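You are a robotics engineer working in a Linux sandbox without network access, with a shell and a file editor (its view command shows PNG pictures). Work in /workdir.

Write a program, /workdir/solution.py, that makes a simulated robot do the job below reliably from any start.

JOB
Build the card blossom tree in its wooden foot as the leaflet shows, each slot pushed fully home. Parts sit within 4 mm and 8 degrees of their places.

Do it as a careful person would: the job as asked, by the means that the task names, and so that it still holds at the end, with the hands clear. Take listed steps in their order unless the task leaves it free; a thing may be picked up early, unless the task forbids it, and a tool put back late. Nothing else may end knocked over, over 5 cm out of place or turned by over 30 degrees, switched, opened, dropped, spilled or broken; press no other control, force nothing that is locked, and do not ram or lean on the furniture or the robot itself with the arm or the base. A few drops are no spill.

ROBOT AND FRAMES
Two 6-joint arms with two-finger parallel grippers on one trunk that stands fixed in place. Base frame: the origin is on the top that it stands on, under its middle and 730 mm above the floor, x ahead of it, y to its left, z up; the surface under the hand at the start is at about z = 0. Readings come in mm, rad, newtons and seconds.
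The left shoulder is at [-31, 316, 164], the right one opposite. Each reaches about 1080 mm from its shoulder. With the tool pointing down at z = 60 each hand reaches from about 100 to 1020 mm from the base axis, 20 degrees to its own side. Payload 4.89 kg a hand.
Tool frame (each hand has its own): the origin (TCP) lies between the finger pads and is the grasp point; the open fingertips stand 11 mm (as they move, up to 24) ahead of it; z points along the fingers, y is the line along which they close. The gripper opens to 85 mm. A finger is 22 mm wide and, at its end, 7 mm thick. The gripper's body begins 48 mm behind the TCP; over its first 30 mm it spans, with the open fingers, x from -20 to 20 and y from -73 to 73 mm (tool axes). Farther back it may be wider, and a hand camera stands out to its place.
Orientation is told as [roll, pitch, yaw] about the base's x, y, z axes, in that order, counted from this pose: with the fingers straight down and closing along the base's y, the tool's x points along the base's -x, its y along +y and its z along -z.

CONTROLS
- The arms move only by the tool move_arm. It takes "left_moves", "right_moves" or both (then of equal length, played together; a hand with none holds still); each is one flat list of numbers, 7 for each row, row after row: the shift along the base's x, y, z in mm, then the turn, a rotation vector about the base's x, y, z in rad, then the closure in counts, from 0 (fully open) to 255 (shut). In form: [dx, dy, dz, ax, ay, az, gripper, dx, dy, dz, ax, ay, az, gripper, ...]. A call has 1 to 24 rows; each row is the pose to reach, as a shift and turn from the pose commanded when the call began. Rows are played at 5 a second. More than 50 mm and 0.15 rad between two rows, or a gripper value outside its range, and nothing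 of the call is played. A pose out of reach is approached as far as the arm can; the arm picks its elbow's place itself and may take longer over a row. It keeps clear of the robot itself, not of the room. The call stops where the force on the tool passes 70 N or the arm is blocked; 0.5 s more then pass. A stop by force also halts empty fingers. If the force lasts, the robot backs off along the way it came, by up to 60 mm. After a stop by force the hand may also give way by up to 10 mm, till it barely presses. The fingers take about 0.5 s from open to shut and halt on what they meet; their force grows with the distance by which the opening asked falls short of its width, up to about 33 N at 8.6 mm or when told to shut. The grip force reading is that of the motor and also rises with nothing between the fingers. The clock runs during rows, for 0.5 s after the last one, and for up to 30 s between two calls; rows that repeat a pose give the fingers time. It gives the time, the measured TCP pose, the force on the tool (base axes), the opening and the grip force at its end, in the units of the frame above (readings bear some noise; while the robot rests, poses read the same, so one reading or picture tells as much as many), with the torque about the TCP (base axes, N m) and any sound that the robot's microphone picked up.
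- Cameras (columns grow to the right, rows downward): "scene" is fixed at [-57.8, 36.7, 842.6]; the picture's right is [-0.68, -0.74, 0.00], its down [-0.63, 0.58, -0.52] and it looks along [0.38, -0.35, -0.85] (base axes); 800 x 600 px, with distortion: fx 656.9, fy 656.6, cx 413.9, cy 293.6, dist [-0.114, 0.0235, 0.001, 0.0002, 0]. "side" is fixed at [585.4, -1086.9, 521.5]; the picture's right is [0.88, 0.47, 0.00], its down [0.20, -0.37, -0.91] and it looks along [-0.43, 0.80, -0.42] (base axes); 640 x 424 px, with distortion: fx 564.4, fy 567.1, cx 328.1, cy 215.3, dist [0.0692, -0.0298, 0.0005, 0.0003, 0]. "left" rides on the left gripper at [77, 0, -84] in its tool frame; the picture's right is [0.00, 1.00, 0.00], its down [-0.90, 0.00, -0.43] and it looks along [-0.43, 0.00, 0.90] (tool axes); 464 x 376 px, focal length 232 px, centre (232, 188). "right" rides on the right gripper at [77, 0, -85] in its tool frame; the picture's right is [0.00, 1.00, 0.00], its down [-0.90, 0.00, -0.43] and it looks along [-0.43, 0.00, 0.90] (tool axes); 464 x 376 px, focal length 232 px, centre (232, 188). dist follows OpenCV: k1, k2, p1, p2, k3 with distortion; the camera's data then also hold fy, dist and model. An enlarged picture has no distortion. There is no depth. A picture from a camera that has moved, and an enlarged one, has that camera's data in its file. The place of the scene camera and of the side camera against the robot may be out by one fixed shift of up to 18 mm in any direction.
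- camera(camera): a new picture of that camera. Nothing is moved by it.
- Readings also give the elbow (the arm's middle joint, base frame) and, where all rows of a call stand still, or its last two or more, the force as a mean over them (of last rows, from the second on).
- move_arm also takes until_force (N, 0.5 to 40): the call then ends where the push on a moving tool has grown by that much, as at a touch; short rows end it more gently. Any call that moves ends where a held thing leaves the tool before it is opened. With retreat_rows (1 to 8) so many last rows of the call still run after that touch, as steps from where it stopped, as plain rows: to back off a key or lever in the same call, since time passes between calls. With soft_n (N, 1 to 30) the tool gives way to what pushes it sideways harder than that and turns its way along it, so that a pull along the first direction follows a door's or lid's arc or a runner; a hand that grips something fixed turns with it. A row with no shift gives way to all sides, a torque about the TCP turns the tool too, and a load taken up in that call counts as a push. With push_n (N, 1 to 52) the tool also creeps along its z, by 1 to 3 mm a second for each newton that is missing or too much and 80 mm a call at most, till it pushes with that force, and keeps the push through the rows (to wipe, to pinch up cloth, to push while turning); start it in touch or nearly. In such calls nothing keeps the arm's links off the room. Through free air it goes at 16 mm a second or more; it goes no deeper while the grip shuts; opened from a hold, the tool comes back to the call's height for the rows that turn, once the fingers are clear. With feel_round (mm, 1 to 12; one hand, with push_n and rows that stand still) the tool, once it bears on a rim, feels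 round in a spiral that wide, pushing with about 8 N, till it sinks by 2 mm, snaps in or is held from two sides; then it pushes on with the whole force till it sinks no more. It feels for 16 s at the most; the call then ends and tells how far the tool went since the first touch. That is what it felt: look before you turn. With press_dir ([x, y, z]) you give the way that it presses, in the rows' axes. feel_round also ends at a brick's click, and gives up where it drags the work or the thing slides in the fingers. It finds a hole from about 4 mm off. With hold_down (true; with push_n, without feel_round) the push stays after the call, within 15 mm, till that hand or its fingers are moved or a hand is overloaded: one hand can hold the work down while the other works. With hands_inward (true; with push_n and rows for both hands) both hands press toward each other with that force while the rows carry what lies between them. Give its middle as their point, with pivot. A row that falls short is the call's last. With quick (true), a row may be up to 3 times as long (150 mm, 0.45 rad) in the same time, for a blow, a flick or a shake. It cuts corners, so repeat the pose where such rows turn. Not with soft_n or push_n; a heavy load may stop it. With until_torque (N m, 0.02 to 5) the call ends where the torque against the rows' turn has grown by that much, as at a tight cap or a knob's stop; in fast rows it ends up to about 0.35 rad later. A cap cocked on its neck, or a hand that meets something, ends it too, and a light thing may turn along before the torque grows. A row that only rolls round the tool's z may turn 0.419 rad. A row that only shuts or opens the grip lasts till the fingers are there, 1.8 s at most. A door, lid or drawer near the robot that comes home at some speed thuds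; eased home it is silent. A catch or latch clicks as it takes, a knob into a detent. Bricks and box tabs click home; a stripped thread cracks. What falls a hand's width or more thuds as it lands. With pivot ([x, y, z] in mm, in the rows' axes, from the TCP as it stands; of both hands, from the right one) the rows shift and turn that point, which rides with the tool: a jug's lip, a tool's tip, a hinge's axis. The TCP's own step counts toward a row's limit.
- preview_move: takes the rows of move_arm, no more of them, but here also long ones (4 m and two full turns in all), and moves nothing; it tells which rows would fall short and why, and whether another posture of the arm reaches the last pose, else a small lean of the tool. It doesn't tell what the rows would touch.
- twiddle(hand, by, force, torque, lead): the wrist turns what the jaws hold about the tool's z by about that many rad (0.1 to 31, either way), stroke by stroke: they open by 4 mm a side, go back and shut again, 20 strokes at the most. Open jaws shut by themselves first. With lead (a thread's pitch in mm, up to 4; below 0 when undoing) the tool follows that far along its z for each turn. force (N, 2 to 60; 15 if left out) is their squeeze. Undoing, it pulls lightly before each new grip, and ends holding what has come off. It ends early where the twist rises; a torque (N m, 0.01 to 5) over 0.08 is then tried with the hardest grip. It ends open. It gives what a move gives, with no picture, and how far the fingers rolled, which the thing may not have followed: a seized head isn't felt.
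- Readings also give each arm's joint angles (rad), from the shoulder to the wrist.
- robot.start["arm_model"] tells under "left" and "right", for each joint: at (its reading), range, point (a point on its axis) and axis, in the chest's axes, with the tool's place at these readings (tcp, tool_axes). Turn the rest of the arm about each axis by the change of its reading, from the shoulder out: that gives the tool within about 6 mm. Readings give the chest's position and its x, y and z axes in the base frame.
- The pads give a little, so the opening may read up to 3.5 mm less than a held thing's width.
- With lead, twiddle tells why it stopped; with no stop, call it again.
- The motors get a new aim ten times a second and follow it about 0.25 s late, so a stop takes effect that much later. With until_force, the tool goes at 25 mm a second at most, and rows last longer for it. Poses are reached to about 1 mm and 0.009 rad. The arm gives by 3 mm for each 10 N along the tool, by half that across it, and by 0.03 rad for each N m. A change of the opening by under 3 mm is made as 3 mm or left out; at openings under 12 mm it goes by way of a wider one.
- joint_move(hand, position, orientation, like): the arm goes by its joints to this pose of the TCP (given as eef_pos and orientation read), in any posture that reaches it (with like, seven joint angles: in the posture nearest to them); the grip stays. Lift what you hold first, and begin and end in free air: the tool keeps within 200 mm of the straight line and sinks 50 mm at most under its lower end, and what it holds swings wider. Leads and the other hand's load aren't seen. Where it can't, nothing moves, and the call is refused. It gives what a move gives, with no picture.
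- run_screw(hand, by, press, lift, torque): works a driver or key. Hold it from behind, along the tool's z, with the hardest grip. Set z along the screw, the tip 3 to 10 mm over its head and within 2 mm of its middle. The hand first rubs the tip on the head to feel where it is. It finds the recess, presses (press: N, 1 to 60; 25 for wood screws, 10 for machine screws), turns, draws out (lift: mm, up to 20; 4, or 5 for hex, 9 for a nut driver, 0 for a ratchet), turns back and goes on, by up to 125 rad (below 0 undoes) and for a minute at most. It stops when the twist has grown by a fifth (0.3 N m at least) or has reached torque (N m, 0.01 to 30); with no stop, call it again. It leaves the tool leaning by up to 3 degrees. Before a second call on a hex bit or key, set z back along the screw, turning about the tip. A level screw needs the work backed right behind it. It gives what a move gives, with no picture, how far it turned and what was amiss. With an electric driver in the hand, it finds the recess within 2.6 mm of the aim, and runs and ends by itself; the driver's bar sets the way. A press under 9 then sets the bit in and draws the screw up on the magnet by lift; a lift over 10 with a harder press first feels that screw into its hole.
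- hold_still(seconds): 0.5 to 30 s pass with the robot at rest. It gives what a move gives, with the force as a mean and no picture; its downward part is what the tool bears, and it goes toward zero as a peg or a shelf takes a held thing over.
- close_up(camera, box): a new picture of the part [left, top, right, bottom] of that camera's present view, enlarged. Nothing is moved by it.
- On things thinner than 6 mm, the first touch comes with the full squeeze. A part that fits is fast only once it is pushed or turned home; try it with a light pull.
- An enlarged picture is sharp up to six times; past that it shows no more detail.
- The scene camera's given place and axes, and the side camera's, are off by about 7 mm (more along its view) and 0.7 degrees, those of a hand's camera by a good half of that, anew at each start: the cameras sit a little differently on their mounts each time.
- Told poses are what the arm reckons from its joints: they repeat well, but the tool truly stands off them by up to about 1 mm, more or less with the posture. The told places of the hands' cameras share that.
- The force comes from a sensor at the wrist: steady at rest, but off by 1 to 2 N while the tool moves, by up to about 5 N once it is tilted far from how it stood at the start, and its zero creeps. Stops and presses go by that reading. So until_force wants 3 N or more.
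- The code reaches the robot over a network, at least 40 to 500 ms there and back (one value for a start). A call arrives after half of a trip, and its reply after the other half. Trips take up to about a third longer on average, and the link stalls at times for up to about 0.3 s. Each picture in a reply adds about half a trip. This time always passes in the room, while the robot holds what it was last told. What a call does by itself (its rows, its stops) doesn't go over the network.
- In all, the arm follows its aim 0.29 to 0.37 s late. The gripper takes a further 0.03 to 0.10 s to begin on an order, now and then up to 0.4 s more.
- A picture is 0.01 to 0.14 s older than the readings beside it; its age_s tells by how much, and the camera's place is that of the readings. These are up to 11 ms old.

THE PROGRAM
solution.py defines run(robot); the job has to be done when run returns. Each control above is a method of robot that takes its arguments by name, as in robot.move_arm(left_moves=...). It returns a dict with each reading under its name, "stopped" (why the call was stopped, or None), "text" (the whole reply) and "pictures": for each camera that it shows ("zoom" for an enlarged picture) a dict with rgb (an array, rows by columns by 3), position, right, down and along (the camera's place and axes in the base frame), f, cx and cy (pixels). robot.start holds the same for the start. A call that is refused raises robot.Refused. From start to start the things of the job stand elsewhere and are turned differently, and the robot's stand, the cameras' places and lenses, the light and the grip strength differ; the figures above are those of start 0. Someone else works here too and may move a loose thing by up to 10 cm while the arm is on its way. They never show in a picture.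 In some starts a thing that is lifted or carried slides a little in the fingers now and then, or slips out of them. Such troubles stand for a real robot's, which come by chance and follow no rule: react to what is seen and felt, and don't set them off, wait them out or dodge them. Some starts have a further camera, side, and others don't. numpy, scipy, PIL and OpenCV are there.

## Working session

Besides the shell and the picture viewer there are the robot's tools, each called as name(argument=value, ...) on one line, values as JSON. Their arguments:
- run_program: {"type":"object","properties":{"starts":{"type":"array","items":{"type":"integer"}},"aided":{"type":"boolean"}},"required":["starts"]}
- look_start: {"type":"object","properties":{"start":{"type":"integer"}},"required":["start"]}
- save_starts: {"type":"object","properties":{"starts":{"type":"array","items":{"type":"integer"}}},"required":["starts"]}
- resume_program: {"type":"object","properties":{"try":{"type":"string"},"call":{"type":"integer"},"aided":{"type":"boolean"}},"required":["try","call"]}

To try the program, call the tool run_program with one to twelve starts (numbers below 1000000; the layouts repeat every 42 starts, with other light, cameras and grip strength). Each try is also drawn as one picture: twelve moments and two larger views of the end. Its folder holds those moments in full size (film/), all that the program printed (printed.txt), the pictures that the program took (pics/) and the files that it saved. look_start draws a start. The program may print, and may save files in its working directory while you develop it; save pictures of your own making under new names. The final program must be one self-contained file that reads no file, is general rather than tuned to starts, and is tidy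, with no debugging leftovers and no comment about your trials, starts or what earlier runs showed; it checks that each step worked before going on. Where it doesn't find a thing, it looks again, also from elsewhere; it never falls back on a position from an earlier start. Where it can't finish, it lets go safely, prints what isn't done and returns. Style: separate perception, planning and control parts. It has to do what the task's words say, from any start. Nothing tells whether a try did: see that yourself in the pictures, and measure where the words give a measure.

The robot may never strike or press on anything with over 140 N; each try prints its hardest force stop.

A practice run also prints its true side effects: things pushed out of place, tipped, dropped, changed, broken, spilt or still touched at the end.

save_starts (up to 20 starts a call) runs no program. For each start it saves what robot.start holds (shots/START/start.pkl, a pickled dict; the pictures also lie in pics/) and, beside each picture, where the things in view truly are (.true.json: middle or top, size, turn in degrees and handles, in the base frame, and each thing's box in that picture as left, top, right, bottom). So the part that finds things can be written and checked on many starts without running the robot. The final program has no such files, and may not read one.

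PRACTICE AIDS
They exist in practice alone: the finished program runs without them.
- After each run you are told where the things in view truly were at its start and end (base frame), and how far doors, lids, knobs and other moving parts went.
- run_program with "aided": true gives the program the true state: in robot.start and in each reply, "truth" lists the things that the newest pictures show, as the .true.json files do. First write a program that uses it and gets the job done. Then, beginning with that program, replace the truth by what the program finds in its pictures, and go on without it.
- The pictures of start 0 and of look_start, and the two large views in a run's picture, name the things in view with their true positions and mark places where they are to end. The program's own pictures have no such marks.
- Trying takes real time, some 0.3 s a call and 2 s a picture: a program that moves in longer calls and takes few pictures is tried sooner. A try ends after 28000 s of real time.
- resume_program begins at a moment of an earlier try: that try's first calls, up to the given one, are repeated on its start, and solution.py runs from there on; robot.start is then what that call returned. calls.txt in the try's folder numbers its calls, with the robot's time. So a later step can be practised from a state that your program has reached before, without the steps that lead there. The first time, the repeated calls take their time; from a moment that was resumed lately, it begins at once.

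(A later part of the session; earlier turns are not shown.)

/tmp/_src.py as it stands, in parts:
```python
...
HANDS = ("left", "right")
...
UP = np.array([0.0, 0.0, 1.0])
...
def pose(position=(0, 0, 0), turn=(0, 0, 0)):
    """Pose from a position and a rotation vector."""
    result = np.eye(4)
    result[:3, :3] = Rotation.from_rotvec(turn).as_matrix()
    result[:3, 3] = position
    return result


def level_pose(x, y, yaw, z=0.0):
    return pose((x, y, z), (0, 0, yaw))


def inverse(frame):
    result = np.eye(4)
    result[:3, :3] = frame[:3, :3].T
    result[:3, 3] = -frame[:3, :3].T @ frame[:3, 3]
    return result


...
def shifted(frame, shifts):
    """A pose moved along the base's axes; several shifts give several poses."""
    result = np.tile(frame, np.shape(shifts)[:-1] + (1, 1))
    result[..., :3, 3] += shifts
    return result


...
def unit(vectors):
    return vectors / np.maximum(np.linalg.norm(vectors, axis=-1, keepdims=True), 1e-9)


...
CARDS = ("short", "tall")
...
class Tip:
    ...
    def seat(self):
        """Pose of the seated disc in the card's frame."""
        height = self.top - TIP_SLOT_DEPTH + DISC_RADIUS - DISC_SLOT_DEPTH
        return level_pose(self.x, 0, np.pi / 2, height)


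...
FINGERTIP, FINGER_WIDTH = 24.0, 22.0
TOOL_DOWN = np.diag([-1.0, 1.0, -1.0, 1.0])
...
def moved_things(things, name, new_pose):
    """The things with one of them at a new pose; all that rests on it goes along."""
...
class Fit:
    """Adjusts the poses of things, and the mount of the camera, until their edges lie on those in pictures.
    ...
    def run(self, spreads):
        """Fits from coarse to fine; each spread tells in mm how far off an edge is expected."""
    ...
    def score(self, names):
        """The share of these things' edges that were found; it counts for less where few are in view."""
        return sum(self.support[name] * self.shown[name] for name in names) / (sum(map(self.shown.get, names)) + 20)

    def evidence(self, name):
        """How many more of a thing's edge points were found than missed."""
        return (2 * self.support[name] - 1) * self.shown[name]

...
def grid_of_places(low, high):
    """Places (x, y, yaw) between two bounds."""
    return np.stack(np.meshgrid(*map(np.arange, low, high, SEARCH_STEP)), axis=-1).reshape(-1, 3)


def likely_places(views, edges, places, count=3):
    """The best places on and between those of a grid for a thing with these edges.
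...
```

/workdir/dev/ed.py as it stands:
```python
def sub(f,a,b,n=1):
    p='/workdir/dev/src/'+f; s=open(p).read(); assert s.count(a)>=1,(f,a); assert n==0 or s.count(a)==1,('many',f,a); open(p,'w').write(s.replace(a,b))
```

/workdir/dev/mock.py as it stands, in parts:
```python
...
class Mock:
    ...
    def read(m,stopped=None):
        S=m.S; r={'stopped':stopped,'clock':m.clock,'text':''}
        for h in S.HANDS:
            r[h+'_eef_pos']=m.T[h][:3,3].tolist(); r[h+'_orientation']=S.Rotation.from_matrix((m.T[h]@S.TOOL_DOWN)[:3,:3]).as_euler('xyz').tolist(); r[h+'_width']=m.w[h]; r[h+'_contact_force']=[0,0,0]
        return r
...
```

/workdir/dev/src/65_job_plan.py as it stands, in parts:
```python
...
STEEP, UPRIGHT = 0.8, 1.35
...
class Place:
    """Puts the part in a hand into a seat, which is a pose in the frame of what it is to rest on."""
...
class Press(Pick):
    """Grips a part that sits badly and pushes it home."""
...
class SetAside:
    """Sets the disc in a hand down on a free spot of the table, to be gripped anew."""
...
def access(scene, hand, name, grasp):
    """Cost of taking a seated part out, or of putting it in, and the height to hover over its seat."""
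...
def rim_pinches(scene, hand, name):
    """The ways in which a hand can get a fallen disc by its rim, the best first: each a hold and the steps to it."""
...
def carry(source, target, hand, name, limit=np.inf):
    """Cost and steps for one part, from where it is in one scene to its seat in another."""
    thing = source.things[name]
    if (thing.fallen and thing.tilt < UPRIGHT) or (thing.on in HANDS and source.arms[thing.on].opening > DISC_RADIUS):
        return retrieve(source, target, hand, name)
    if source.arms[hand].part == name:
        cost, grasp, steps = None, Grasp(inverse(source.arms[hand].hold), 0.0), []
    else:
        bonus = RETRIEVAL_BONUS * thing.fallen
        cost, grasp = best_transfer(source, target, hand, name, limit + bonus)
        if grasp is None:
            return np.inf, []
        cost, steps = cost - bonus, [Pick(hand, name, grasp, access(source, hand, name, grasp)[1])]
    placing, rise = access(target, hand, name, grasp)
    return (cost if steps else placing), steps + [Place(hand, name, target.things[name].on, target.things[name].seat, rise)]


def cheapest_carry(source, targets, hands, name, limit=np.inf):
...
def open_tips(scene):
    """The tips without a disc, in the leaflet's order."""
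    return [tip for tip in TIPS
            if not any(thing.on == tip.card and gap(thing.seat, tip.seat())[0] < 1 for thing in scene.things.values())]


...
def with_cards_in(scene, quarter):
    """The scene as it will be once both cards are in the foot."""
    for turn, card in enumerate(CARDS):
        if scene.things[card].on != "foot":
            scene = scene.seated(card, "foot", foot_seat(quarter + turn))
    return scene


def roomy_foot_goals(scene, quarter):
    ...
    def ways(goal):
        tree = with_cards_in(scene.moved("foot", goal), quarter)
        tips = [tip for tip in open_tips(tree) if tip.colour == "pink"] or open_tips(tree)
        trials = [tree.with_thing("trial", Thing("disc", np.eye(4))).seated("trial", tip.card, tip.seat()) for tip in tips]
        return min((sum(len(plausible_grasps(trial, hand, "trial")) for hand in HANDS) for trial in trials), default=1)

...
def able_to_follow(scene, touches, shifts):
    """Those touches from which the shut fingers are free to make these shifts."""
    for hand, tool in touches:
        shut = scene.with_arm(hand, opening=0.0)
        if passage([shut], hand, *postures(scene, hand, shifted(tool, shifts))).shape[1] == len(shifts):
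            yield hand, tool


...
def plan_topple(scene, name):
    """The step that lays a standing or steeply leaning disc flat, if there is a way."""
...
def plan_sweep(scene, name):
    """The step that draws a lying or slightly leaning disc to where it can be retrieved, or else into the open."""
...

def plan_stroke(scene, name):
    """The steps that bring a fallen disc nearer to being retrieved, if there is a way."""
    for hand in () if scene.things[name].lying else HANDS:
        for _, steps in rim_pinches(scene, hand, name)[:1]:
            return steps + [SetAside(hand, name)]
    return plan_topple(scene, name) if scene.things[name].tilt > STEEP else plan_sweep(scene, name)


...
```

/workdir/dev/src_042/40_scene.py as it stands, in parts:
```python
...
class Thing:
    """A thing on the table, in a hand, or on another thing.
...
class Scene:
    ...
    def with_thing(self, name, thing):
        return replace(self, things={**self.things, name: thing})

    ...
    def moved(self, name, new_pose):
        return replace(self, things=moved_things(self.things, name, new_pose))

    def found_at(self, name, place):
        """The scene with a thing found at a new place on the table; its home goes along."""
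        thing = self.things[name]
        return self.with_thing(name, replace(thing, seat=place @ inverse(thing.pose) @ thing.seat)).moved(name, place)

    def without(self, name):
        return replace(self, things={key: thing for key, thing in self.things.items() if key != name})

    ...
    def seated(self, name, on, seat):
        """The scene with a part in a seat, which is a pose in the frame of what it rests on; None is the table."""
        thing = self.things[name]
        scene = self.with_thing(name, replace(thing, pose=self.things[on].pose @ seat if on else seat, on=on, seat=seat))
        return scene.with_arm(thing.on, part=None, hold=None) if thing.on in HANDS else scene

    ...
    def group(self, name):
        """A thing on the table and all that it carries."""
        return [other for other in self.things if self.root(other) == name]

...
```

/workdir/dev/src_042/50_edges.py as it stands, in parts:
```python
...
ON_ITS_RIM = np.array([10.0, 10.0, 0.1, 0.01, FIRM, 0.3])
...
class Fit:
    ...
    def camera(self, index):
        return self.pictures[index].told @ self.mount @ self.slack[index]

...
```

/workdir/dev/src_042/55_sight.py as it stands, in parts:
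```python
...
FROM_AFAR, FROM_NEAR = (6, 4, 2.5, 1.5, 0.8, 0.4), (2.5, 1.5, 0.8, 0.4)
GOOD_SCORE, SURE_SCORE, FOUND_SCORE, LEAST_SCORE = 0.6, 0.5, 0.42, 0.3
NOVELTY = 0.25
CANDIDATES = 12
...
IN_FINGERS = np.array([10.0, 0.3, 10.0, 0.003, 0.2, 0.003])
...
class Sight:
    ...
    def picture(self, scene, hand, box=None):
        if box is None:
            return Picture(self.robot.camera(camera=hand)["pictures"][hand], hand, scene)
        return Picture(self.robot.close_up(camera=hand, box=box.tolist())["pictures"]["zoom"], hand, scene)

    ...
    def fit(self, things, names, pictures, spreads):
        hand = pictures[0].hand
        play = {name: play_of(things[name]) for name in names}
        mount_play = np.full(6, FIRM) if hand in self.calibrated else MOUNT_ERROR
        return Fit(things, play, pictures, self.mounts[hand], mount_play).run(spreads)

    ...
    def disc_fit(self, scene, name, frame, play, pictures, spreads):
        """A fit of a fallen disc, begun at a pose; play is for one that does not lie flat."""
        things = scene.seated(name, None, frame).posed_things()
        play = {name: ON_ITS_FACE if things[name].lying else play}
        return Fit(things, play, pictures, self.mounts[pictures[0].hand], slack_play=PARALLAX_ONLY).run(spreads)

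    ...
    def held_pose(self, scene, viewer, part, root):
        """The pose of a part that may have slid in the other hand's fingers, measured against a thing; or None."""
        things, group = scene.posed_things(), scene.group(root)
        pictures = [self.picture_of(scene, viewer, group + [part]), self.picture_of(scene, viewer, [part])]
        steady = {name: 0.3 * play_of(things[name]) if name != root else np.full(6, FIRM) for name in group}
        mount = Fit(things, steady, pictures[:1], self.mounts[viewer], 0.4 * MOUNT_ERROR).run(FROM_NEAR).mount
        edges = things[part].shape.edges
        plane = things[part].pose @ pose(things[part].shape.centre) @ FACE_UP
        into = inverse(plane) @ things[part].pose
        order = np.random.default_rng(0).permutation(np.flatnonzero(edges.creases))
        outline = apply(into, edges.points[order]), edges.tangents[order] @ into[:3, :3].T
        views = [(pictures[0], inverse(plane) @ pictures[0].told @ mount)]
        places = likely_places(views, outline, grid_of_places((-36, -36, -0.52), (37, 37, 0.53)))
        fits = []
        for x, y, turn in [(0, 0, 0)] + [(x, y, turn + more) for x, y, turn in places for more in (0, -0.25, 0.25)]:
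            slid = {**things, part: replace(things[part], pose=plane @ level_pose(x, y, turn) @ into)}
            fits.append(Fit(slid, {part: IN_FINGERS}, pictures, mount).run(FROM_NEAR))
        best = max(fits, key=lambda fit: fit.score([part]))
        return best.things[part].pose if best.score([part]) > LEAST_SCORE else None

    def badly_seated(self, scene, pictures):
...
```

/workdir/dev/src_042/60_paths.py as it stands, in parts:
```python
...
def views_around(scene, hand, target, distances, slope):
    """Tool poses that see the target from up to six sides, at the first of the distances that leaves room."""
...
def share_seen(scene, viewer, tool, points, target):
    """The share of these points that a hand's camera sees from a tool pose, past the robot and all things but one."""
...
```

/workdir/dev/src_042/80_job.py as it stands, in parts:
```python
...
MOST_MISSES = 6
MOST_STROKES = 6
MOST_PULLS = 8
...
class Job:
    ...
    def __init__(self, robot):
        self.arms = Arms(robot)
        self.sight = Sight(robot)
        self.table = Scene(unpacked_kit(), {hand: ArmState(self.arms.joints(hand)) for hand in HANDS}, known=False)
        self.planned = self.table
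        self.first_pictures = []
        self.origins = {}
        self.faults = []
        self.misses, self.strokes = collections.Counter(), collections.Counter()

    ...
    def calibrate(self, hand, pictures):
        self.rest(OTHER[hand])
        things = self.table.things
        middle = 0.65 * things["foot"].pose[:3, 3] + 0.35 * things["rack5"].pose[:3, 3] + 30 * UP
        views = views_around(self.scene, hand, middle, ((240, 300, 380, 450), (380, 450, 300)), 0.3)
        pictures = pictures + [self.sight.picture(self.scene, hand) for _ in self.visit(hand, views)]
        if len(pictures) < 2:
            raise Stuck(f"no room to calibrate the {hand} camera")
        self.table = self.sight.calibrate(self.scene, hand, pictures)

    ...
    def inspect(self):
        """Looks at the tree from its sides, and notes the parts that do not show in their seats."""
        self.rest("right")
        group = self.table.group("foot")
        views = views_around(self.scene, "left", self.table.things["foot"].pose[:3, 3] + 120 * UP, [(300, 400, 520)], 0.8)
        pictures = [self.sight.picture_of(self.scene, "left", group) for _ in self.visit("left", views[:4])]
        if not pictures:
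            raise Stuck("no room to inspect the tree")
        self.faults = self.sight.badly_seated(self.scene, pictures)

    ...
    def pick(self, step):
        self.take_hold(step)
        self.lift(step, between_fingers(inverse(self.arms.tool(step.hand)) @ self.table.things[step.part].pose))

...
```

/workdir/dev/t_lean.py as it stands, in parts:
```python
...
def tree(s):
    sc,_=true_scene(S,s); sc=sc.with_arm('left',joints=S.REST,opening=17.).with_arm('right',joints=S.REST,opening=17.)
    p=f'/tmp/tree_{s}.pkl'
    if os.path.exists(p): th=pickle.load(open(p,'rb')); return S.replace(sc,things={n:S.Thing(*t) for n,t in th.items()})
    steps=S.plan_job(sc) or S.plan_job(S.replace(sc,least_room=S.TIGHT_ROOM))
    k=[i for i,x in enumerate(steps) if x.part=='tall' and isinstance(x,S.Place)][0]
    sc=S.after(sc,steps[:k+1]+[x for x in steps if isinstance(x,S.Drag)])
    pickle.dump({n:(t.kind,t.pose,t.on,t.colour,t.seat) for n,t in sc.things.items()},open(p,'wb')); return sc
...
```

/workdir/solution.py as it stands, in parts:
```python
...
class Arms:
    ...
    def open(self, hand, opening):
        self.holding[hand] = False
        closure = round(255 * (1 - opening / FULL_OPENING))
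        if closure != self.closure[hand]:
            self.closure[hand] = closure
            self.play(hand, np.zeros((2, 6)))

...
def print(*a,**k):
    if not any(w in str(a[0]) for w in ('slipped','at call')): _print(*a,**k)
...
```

```bash
cd /workdir/dev; export OMP_NUM_THREADS=1 OPENBLAS_NUM_THREADS=1; python t_held.py > /tmp/old.txt; python - <<'E'
from ed import sub
f='55_sight.py'
sub(f,'''        views = [(pictures[0], inverse(plane) @ pictures[0].told @ mount)]
        places = likely_places(views, outline, grid_of_places((-36, -36, -0.52), (37, 37, 0.53)))
        fits = []
        for x, y, turn in [(0, 0, 0)] + [(x, y, turn + more) for x, y, turn in places for more in (0, -0.25, 0.25)]:
            slid = {**things, part: replace(things[part], pose=plane @ level_pose(x, y, turn) @ into)}
            fits.append(Fit(slid, {part: IN_FINGERS}, pictures, mount).run(FROM_NEAR))
        best = max(fits, key=lambda fit: fit.score([part]))
        return best.things[part].pose if best.score([part]) > LEAST_SCORE else None
''','''        views = [(picture, inverse(plane) @ picture.told @ mount) for picture in pictures]
        places = likely_places(views, outline, grid_of_places((-42, -42, -0.52), (43, 43, 0.53)), CANDIDATES)

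        def fit_from(frame, spreads):
            return Fit(moved_things(things, part, frame), {part: IN_FINGERS}, pictures, mount).run(spreads)

        fits = [fit_from(plane @ level_pose(*place) @ into, FROM_NEAR) for place in [(0, 0, 0), *places]]
        best = max(fits, key=lambda fit: fit.score([part]))
        if part not in CARDS:
            centred = shifted(things[part].pose, best.things[part].pose[:3, 3] - things[part].pose[:3, 3])
            fits = [fit_from(centred @ pose(turn=(0, spin, 0)), FROM_NEAR[2:]) for spin in np.linspace(-0.9, 0.9, 13)]
            best = max(fits, key=lambda fit: fit.evidence(part))
        return best.things[part].pose if best.score([part]) > FOUND_SCORE else None
''')
E
python t_held.py > /tmp/new.txt; paste <(cut -c1-52 /tmp/old.txt) <(sed 's/.*\[/[/' /tmp/new.txt)
```

```text
037_start53 195 disc  [ -1.6 -14.9   0.1] 0.64  1s	[ -1.6 -15.    0.1] 0.64  2s
037_start55 196 disc  [  1.5 -15.2  -1.7] 0.62  1s	[  1.5 -15.2  -1.7] 0.62  2s
037_start55 357 disc  [-0.3 -3.1  4.7] 0.59  1s	[-0.3 -3.   4.7] 0.60  3s
037_start59 260 disc  [-1.2 -0.1 -0. ] 0.58  1s	[-1.2 -0.1 -0. ] 0.58  3s
037_start59 283 disc  [ 0.3 -0.   0.2] 0.61  1s	[ 0.3 -0.   0.2] 0.61  3s
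037_start59 306 disc  [ 0.2  0.2 -0.1] 0.59  1s	[ 0.2  0.2 -0.1] 0.59  2s
037_start59 329 disc  [ 0.  -0.1  0.1] 0.60  1s	[ 0.  -0.1  0.1] 0.60  2s
037_start70 165 tall [ 6.4 -0.4 -2.7] 0.65  1s	[ 6.4 -0.4 -2.7] 0.65  1s
038_start71 378 disc  [-1.6  0.4 -0.6] 0.58  2s	[-1.4  0.6 -1. ] 0.61  2s
038_start74 141 tall [ 1.1  0.6 -0.1] 0.71  1s	[ 1.1  0.6 -0.1] 0.71  1s
038_start75 173 tall [ 0.8  1.3 -0.3] 0.69  1s	[ 0.8  1.3 -0.3] 0.69  1s
038_start75 418 disc  [  1.2 -27.8  -2.1] 0.60  1s	[  1.3 -27.7  -2.1] 0.60  2s
038_start81 157 tall [ 6.2 -6.  -2.7] 0.73  1s	[ 6.2 -6.  -2.7] 0.73  1s
038_start85 234 disc  [-1.7  0.6  0.3] 0.60  1s	[-1.6  0.6  0.3] 0.59  2s
038_start87 278 disc  [ 0.9 -2.6 -3. ] 0.61  1s	[ 0.9 -2.7 -3.1] 0.61  2s
038_start87 762 disc  [-0.8 -3.2  4.4] 0.63  1s	[-0.8 -3.2  4.5] 0.63  2s
038_start96 248 disc  [ 1.1  1.8 -0.1] 0.53  1s	[ 1.1  1.8 -0.1] 0.52  2s
038_start96 279 disc  [-2.6 -1.1  0. ] 0.58  1s	[-2.6 -1.1 -0.1] 0.58  1s
039_start1 214 disc  [ 0.  14.3  2.7] 0.52  1s	[ 0.  14.3  2.6] 0.52  2s
039_start1 493 disc  [-0.1 15.4 -0.8] 0.55  1s	[-0.1 15.4 -0.8] 0.54  1s
039_start11 136 short [ 3.6 -4.6 -1.8] 0.67  1s	[ 3.6 -4.6 -1.8] 0.67  1s
039_start11 675 disc  [ 1.2 14.5  1.2] 0.65  1s	[ 1.2 14.5  1.1] 0.65  2s
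039_start21 165 tall [-3.   0.3 -0. ] 0.67  1s	[-3.   0.3 -0. ] 0.67  1s
039_start21 253 disc  [-1.4 15.1  0.9] 0.60  1s	[-1.4 15.1  0.9] 0.59  2s
039_start21 288 disc  [-2.8  0.2 -1.1] 0.58  1s	[-2.9  0.3 -1.1] 0.58  2s
039_start21 315 disc  [-0.4 -0.   0. ] 0.60  1s	[-0.4 -0.   0.1] 0.60  2s
039_start29 713 disc  [-0.4  0.8  0. ] 0.55  1s	[-0.4  0.7  0.3] 0.55  1s
039_start29 800 disc  [-0.7 13.9 -0.3] 0.61  1s	[-0.7 13.9 -0.3] 0.61  2s
039_start3 358 disc  [-0.6 14.4 -0.5] 0.57  1s	[-0.6 14.4 -0.4] 0.57  3s
039_start30 207 disc  [ 2.2 15.2  1.6] 0.58  1s	[ 2.1 15.1  1.5] 0.58  2s
039_start32 208 disc  [ 0.2 14.2 -1.1] 0.55  1s	[ 0.2 14.2 -1.1] 0.55  2s
039_start32 289 disc  [32.1  0.4  0.2] 0.32  1s	[30.8  1.5 -4. ] 0.31 - 2s
039_start32 310 disc  [-33.7  13.6   1.4] 0.45  1s	[-33.7  13.6  34.2] 0.42  1s
039_start32 339 disc  [ 1.7 -0.6 -1.3] 0.58  1s	[ 1.7 -0.6 -1.3] 0.58  2s
039_start9 218 disc  [-1.3 14.2 -0.5] 0.61  1s	[-1.3 14.2 -0.5] 0.61  1s
039_start9 436 disc  [ 1.1 15.   2.4] 0.58  1s	[ 1.1 15.   2.4] 0.58  2s
040_start1 362 disc  [ 0.3 -0.9 -8.9] 0.61  1s	[ 0.3 -0.9 -9. ] 0.61  1s
040_start1 491 disc  [ 3.1  1.2 -6.8] 0.58  1s	[ 3.1  1.2 -6.9] 0.58  1s
040_start21 167 tall [-2.7 -0.2 -0.1] 0.67  2s	[-2.7 -0.2 -0.1] 0.67  1s
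040_start21 286 disc  [  0.5   4.5 -25.9] 0.54  1s	[  0.4   4.5 -25.9] 0.54  2s
040_start21 337 disc  [ 0.5  4.7 -0.4] 0.59  1s	[ 0.5  4.7 -0.4] 0.59  2s
040_start21 438 disc  [-0.6  1.5  8.9] 0.62  1s	[-0.5  1.5  9. ] 0.62  2s
040_start3 127 short [-2.2 -9.3  1.1] 0.63  2s	[-2.2 -9.3  1.1] 0.63  1s
040_start32 384 disc  [-0.4  2.9 -6.6] 0.54  1s	[-0.4  2.8 -6.6] 0.54  2s
040_start32 431 disc  [  1.3   3.  -19.1] 0.51  1s	[  1.1   2.8 -19.3] 0.51  2s
040_start32 536 disc  [ -6.6   5.1 -22.7] 0.56  1s	[ -6.8   4.8 -22.6] 0.58  2s
040_start32 607 disc  [ -3.6   3.8 -16. ] 0.55  1s	[ -3.6   3.8 -16.1] 0.55  2s
040_start9 416 disc  [ 0.1  3.4 -4.6] 0.60  1s	[ 0.1  3.3 -4.5] 0.60  2s
040_start9 518 disc  [ -1.4   5.1 -13.9] 0.56  1s	[ -1.5   5.1 -13.9] 0.57  2s
041_start21 161 tall [-2.9 -0.1 -0.1] 0.66  2s	[-2.9 -0.1 -0.1] 0.66  1s
041_start21 247 disc  [-0.3 14.7  0.1] 0.56  1s	[-0.3 14.7  0.1] 0.56  2s
042_start21 231 disc  [ 1.1 14.8  1.5] 0.56  1s	[ 1.1 14.8  1.4] 0.56  2s
042_start21 268 disc  [-2.9  0.2 -0.5] 0.52  1s	[-3.   0.3 -0.5] 0.53  3s
042_start21 301 disc  [  2.7  -0.6 -33. ] 0.57  1s	[ 2.7 -0.4 -0.1] 0.56  3s
042_start32 425 disc  [30.8  2.1 -7.5] 0.35  1s	[-22.5 -22.  -37.8] 0.50  2s
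042_start32 448 disc  [35.7 11.9 14.9] 0.30 - 1s	[-56.4 -16.6 -33.8] 0.51  2s
042_start32 453 disc  [ 28.3   4.  -14.4] 0.29 - 1s	[29.3  2.6 -7.7] 0.31 - 2s
042_start32 458 disc  [  9.7   3.6 -10.2] 0.39  1s	[ 9.9  3.1 35.2] 0.42  4s
042_start32 481 disc  [ 36.6  11.4 -44.6] 0.33  1s	[36.9 11.2 10. ] 0.33 - 2s
042_start32 737 disc  [ 0.8  1.3 -4.7] 0.62  1s	[ 0.8  1.3 -4.8] 0.62  1s
```

```bash
cd /workdir/dev; export OMP_NUM_THREADS=1 OPENBLAS_NUM_THREADS=1; python - <<'E'
from ed import sub
f='55_sight.py'
sub(f,"if best.score([part]) > FOUND_SCORE else None","if best.score([part]) > HELD_SCORE else None")
sub(f,"GOOD_SCORE, SURE_SCORE, FOUND_SCORE, LEAST_SCORE = 0.6, 0.5, 0.42, 0.3","GOOD_SCORE, SURE_SCORE, HELD_SCORE, FOUND_SCORE, LEAST_SCORE = 0.6, 0.5, 0.46, 0.42, 0.3")
E
./build.sh; cat > lint.py <<'E'
import ast,re,collections,builtins
src=open('/workdir/solution.py').read(); t=ast.parse(src)
words=collections.Counter(re.findall(r'[A-Za-z_]\w*',src)); defs=set()
for n in ast.walk(t):
    if isinstance(n,(ast.FunctionDef,ast.ClassDef)): defs.add(n.name)
    if isinstance(n,ast.Name) and isinstance(n.ctx,ast.Store): defs.add(n.id)
    if isinstance(n,ast.arg): defs.add(n.arg)
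    if isinstance(n,(ast.Import,ast.ImportFrom)): defs|={a.asname or a.name for a in n.names}
    if isinstance(n,ast.ExceptHandler) and n.name: defs.add(n.name)
print('unused',[d for d in defs if words[d]<2])
print('undefined',{n.id for n in ast.walk(t) if isinstance(n,ast.Name) and n.id not in defs and not hasattr(builtins,n.id)})
for f in ast.walk(t):
    if isinstance(f,ast.FunctionDef):
        st={n.id for n in ast.walk(f) if isinstance(n,ast.Name) and isinstance(n.ctx,ast.Store)}|{a.arg for a in f.args.args}; ld={n.id for n in ast.walk(f) if isinstance(n,ast.Name) and isinstance(n.ctx,ast.Load)}
        if st-ld-{'_','self'}: print('local',f.name,st-ld-{'_','self'})
L=src.split('\n'); print(len(L),'lines; long:',[(i+1,len(l)) for i,l in enumerate(L) if len(l)>120])
E
python lint.py; (timeout 300 python mock_drop.py 1 | tail -3 | cut -c1-150) & (timeout 300 python mock.py 2 | tail -3| cut -c1-150); wait
```

```text
unused []
undefined set()
2807 lines; long: [(557, 121), (770, 122), (873, 121), (997, 123), (1099, 125), (1411, 124), (1536, 122), (1541, 124), (1733, 124), (1899, 123), (1973, 122), (2005, 121), (2018, 121), (2046, 121), (2216, 121), (2367, 121), (2466, 122), (2690, 124), (2793, 124)]
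1 0 calls 465 real 22 [18. 18. 49.] ['fell [ 393. -191.   25.] 20', 'The tree is built.']
2  calls 395 clock 665 real 22 [16. 15. 48.] l14 r6 i4 
```

```bash
cd /workdir/dev; grep -nE '^.{121,}$' src/*.py
```

```text
src/40_scene.py:119:        scene = self.with_thing(name, replace(thing, pose=self.things[on].pose @ seat if on else seat, on=on, seat=seat))
src/50_edges.py:108:        """For each set of edge points (n, m, 3): how well edges agree within a tolerance in mm, and the share in view."""
src/50_edges.py:211:        pulls = scales * np.c_[normals, -(normals * (pixels - picture.centre)).sum(1) / picture.focal] @ camera[:3, :3].T
src/55_sight.py:43:    """The score of a fallen disc's fit, less what speaks against it: most lie flat, and all touch what is beneath them."""
src/55_sight.py:145:                fits.append(self.disc_fit(scene, name, level_pose(*place) @ attitude, ON_ITS_RIM, pictures, FROM_AFAR[1:-1]))
src/60_paths.py:212:        seen = share_seen(scene, viewer, tool, outline, part) * (0.6 + 0.4 * share_seen(scene, viewer, tool, corners, part))
src/65_job_plan.py:107:    A spot is (x, z, how far beside it the fingers pass, how far beyond it they reach, cost); its mirror image is one too.
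src/65_job_plan.py:112:            tool = pose((x, 0, z), (0, np.radians(lean), 0)) @ pose((aside, 0, FINGERTIP - depth), (0, 0, roll)) @ TOOL_DOWN
src/65_job_plan.py:304:    return (cost if steps else placing), steps + [Place(hand, name, target.things[name].on, target.things[name].seat, rise)]
src/65_job_plan.py:470:        trials = [tree.with_thing("trial", Thing("disc", np.eye(4))).seated("trial", tip.card, tip.seat()) for tip in tips]
src/65_job_plan.py:544:    """Hands and tool poses with which shut fingers reach down to a point, or so far beside it; the most upright first."""
src/65_job_plan.py:576:        for hand, tool in able_to_follow(scene.without(name), touches, np.r_[np.linspace(0 * way, way, 6), way + rises]):
src/65_job_plan.py:589:    for distance, direction in itertools.product((35, 60, 110, 170, 240) if touches else (), np.arange(32) * np.pi / 16):
src/65_job_plan.py:617:    return [Press(pick.hand, name, pick.grasp, pick.rise) for pick in cheapest_carry(scene, [scene], HANDS, name)[1][:1]]
src/70_control.py:137:        """Brings the tool to a pose close by, and a point of its frame as exactly over its place as the motors allow."""
src/80_job.py:123:        """Takes wide and closer pictures from high above, round after round, and gives all that there are after each."""
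src/80_job.py:222:        views = views_around(self.scene, "left", self.table.things["foot"].pose[:3, 3] + 120 * UP, [(300, 400, 520)], 0.8)
src/80_job.py:446:                steps = self.strokes[name] <= MOST_STROKES and (plan_stroke(self.planned, name) or plan_stroke(tight, name))
src/80_job.py:549:        return ([f"the {card} card is not in the foot" for card in CARDS if card not in things or things[card].on != "foot"]
```

```bash
cd /workdir/dev; export OMP_NUM_THREADS=1 OPENBLAS_NUM_THREADS=1; python - <<'E'
from ed import sub
sub('40_scene.py','''        thing = self.things[name]
        scene = self.with_thing(name, replace(thing, pose=self.things[on].pose @ seat if on else seat, on=on, seat=seat))
''','''        thing, frame = self.things[name], self.things[on].pose @ seat if on else seat
        scene = self.with_thing(name, replace(thing, pose=frame, on=on, seat=seat))
''')
sub('50_edges.py','how well edges agree within a tolerance in mm, and the share in view.','how well they match within a tolerance in mm, and the share in view.')
sub('50_edges.py','''        pulls = scales * np.c_[normals, -(normals * (pixels - picture.centre)).sum(1) / picture.focal] @ camera[:3, :3].T
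''','''        outward = (normals * (pixels - picture.centre)).sum(1) / picture.focal
        pulls = scales * np.c_[normals, -outward] @ camera[:3, :3].T
''')
f='55_sight.py'
sub(f,"most lie flat, and all touch what is beneath them.","most lie flat, and none hovers.")
sub(f,'''                fits.append(self.disc_fit(scene, name, level_pose(*place) @ attitude, ON_ITS_RIM, pictures, FROM_AFAR[1:-1]))
''','''                frame = level_pose(*place) @ attitude
                fits.append(self.disc_fit(scene, name, frame, ON_ITS_RIM, pictures, FROM_AFAR[1:-1]))
''')
sub('60_paths.py','''        seen = share_seen(scene, viewer, tool, outline, part) * (0.6 + 0.4 * share_seen(scene, viewer, tool, corners, part))
        return abs(unit(way) @ frame[:3, 1]) * seen - np.linalg.norm(way) / 5000
''','''        part_seen, base_seen = (share_seen(scene, viewer, tool, points, part) for points in (outline, corners))
        return abs(unit(way) @ frame[:3, 1]) * part_seen * (0.6 + 0.4 * base_seen) - np.linalg.norm(way) / 5000
''')
f='65_job_plan.py'
sub(f,"A spot is (x, z, how far beside it the fingers pass, how far beyond it they reach, cost); its mirror image is one too.","A spot is (x, z, how far beside it the fingers pass, how far beyond it they reach, cost).\n    Its mirror image is one too.")
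sub(f,'''            tool = pose((x, 0, z), (0, np.radians(lean), 0)) @ pose((aside, 0, FINGERTIP - depth), (0, 0, roll)) @ TOOL_DOWN
''','''            at_spot = pose((x, 0, z), (0, np.radians(lean), 0))
            tool = at_spot @ pose((aside, 0, FINGERTIP - depth), (0, 0, roll)) @ TOOL_DOWN
''')
sub(f,'''    placing, rise = access(target, hand, name, grasp)
    return (cost if steps else placing), steps + [Place(hand, name, target.things[name].on, target.things[name].seat, rise)]
''','''    (placing, rise), placed = access(target, hand, name, grasp), target.things[name]
    return (cost if steps else placing), steps + [Place(hand, name, placed.on, placed.seat, rise)]
''')
sub(f,'''        tree = with_cards_in(scene.moved("foot", goal), quarter)
''','''        tree = with_cards_in(scene.moved("foot", goal), quarter).with_thing("trial", Thing("disc", np.eye(4)))
''')
sub(f,'''        tips = [tip for tip in open_tips(tree) if tip.colour == "pink"] or open_tips(tree)
        trials = [tree.with_thing("trial", Thing("disc", np.eye(4))).seated("trial", tip.card, tip.seat()) for tip in tips]
''','''        tips = [tip for tip in open_tips(tree) if tip.colour == "pink"] or open_tips(tree)
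        trials = [tree.seated("trial", tip.card, tip.seat()) for tip in tips]
''')
sub(f,"Hands and tool poses with which shut fingers reach down to a point, or so far beside it; the most upright first.","Hands and tool poses at which shut fingers reach a point, or so far beside it; the most upright first.")
sub(f,'''        for hand, tool in able_to_follow(scene.without(name), touches, np.r_[np.linspace(0 * way, way, 6), way + rises]):
''','''        shifts = np.r_[np.linspace(0 * way, way, 6), way + rises]
        for hand, tool in able_to_follow(scene.without(name), touches, shifts):
''')
sub(f,'''    for distance, direction in itertools.product((35, 60, 110, 170, 240) if touches else (), np.arange(32) * np.pi / 16):
''','''    distances = (35, 60, 110, 170, 240) if touches else ()
    for distance, direction in itertools.product(distances, np.arange(32) * np.pi / 16):
''')
sub(f,'''    return [Press(pick.hand, name, pick.grasp, pick.rise) for pick in cheapest_carry(scene, [scene], HANDS, name)[1][:1]]
''','''    _, steps = cheapest_carry(scene, [scene], HANDS, name)
    return [Press(pick.hand, name, pick.grasp, pick.rise) for pick in steps[:1]]
''')
sub('70_control.py',"and a point of its frame as exactly over its place as the motors allow.","and a point of its frame as near its place as the motors allow.")
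f='80_job.py'
sub(f,"Takes wide and closer pictures from high above, round after round, and gives all that there are after each.","Takes wide and closer pictures from high above, round after round; after each it gives all so far.")
sub(f,'''        group = self.table.group("foot")
        views = views_around(self.scene, "left", self.table.things["foot"].pose[:3, 3] + 120 * UP, [(300, 400, 520)], 0.8)
''','''        group, middle = self.table.group("foot"), self.table.things["foot"].pose[:3, 3] + 120 * UP
        views = views_around(self.scene, "left", middle, [(300, 400, 520)], 0.8)
''')
sub(f,'''                steps = self.strokes[name] <= MOST_STROKES and (plan_stroke(self.planned, name) or plan_stroke(tight, name))
                if steps:
                    return steps
''','''                for scene in (self.planned, tight) if self.strokes[name] <= MOST_STROKES else ():
                    steps = plan_stroke(scene, name)
                    if steps:
                        return steps
''')
sub(f,'''        things = self.table.things
        return ([f"the {card} card is not in the foot" for card in CARDS if card not in things or things[card].on != "foot"]
''','''        return ([f"the {card} card is not in the foot" for card in CARDS if card not in self.table.group("foot")]
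''')
E
sed -n '/    def next_steps/,/    def back_off/p' src/80_job.py; ./build.sh; python lint.py; (timeout 300 python mock_drop.py 9 | tail -3 | cut -c1-150) & (timeout 300 python mock.py 2 | tail -3| cut -c1-150); wait
```

```text
    def next_steps(self):
        """The steps to take now; none once the tree is finished and inspected."""
        self.planned = self.scene
        tight = replace(self.planned, least_room=TIGHT_ROOM)
        for name in self.faults:
            steps = plan_press(tight, name) if name in tight.things and self.misses[name] < MOST_MISSES - 1 else []
            if steps:
                return steps
        for name, thing in tight.things.items():
            if thing.fallen and not held_parts(tight) and not retrievable(self.planned, name):
                self.strokes[name] += 1
                for scene in (self.planned, tight) if self.strokes[name] <= MOST_STROKES else ():
                    steps = plan_stroke(scene, name)
                    if steps:
                        return steps
                if not retrievable(tight, name):
                    self.table = self.table.without(name)
                    return self.next_steps()
        hopeless = [part for part in held_parts(tight) if self.misses[part] >= MOST_MISSES]
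        for scene in () if hopeless else (self.planned, tight):
            steps = plan_job(scene)
            if steps is not None:
                return steps
        for part in hopeless or held_parts(tight):
            self.misses[part] = 0
            steps = plan_put_back(tight, tight.things[part].on, self.origins[part])
            if steps:
                return steps
        if any(arm.barred for arm in tight.arms.values()):
            self.table = self.table.with_arm("left", barred=()).with_arm("right", barred=())
            return self.next_steps()
        for part in held_parts(tight):
            if part not in CARDS:
                return [SetAside(tight.things[part].on, part)]
        raise Stuck("there is no way to go on")

    def back_off(self, hand, trouble):
unused []
undefined set()
2814 lines; long: [(770, 121)]
2  calls 395 clock 665 real 14 [16. 15. 48.] l14 r6 i4 
9 0 calls 512 real 18 [23.  4. 46.] ['fell [ 263. -245.    2.] 28', 'The tree is built.']
```

```bash
cd /workdir/dev; export OMP_NUM_THREADS=1 OPENBLAS_NUM_THREADS=1; python - <<'E'
from ed import sub
sub('50_edges.py','how well they match within a tolerance in mm, and the share in view.','how they match within a tolerance in mm, and the share in view.')
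sub('65_job_plan.py','''def plan_stroke(scene, name):
    """The steps that bring a fallen disc nearer to being retrieved, if there is a way."""
    for hand in () if scene.things[name].lying else HANDS:
        for _, steps in rim_pinches(scene, hand, name)[:1]:
            return steps + [SetAside(hand, name)]
    return plan_topple(scene, name) if scene.things[name].tilt > STEEP else plan_sweep(scene, name)
''','''def plan_removal(scene, name):
    """The steps that lift a fallen disc by its rim and lay it down in the open, if there is a way."""
    for hand in HANDS:
        for _, steps in rim_pinches(scene, hand, name)[:1]:
            return steps + [SetAside(hand, name)]
    return []


def plan_rescue(scenes, name):
    """The steps that bring a fallen disc nearer to being retrieved, in the first scene that leaves a way."""
    thing = scenes[0].things[name]
    plans = [plan_sweep] if thing.lying else [plan_removal, plan_topple if thing.tilt > STEEP else plan_sweep]
    return next(filter(None, (plan(scene, name) for plan in plans for scene in scenes)), [])
''')
sub('80_job.py','''                self.strokes[name] += 1
                for scene in (self.planned, tight) if self.strokes[name] <= MOST_STROKES else ():
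                    steps = plan_stroke(scene, name)
                    if steps:
                        return steps
''','''                self.rescues[name] += 1
                steps = plan_rescue((self.planned, tight), name) if self.rescues[name] <= MOST_RESCUES else []
                if steps:
                    return steps
''')
sub('80_job.py','MOST_STROKES = 6','MOST_RESCUES = 6')
sub('80_job.py','self.misses, self.strokes =','self.misses, self.rescues =')
E
./build.sh; python lint.py; (timeout 300 python mock_drop.py 9 | tail -3 | cut -c1-150) & (timeout 300 python mock_drop.py 1 | tail -3| cut -c1-150); wait; rm -rf src_043; cp -r src src_043; ./build.sh x_log.py
```

```text
unused []
undefined set()
2820 lines; long: []
1 0 calls 465 real 20 [18. 18. 49.] ['fell [ 393. -191.   25.] 20', 'The tree is built.']
9 0 calls 512 real 25 [23.  4. 46.] ['fell [ 263. -245.    2.] 28', 'The tree is built.']
```

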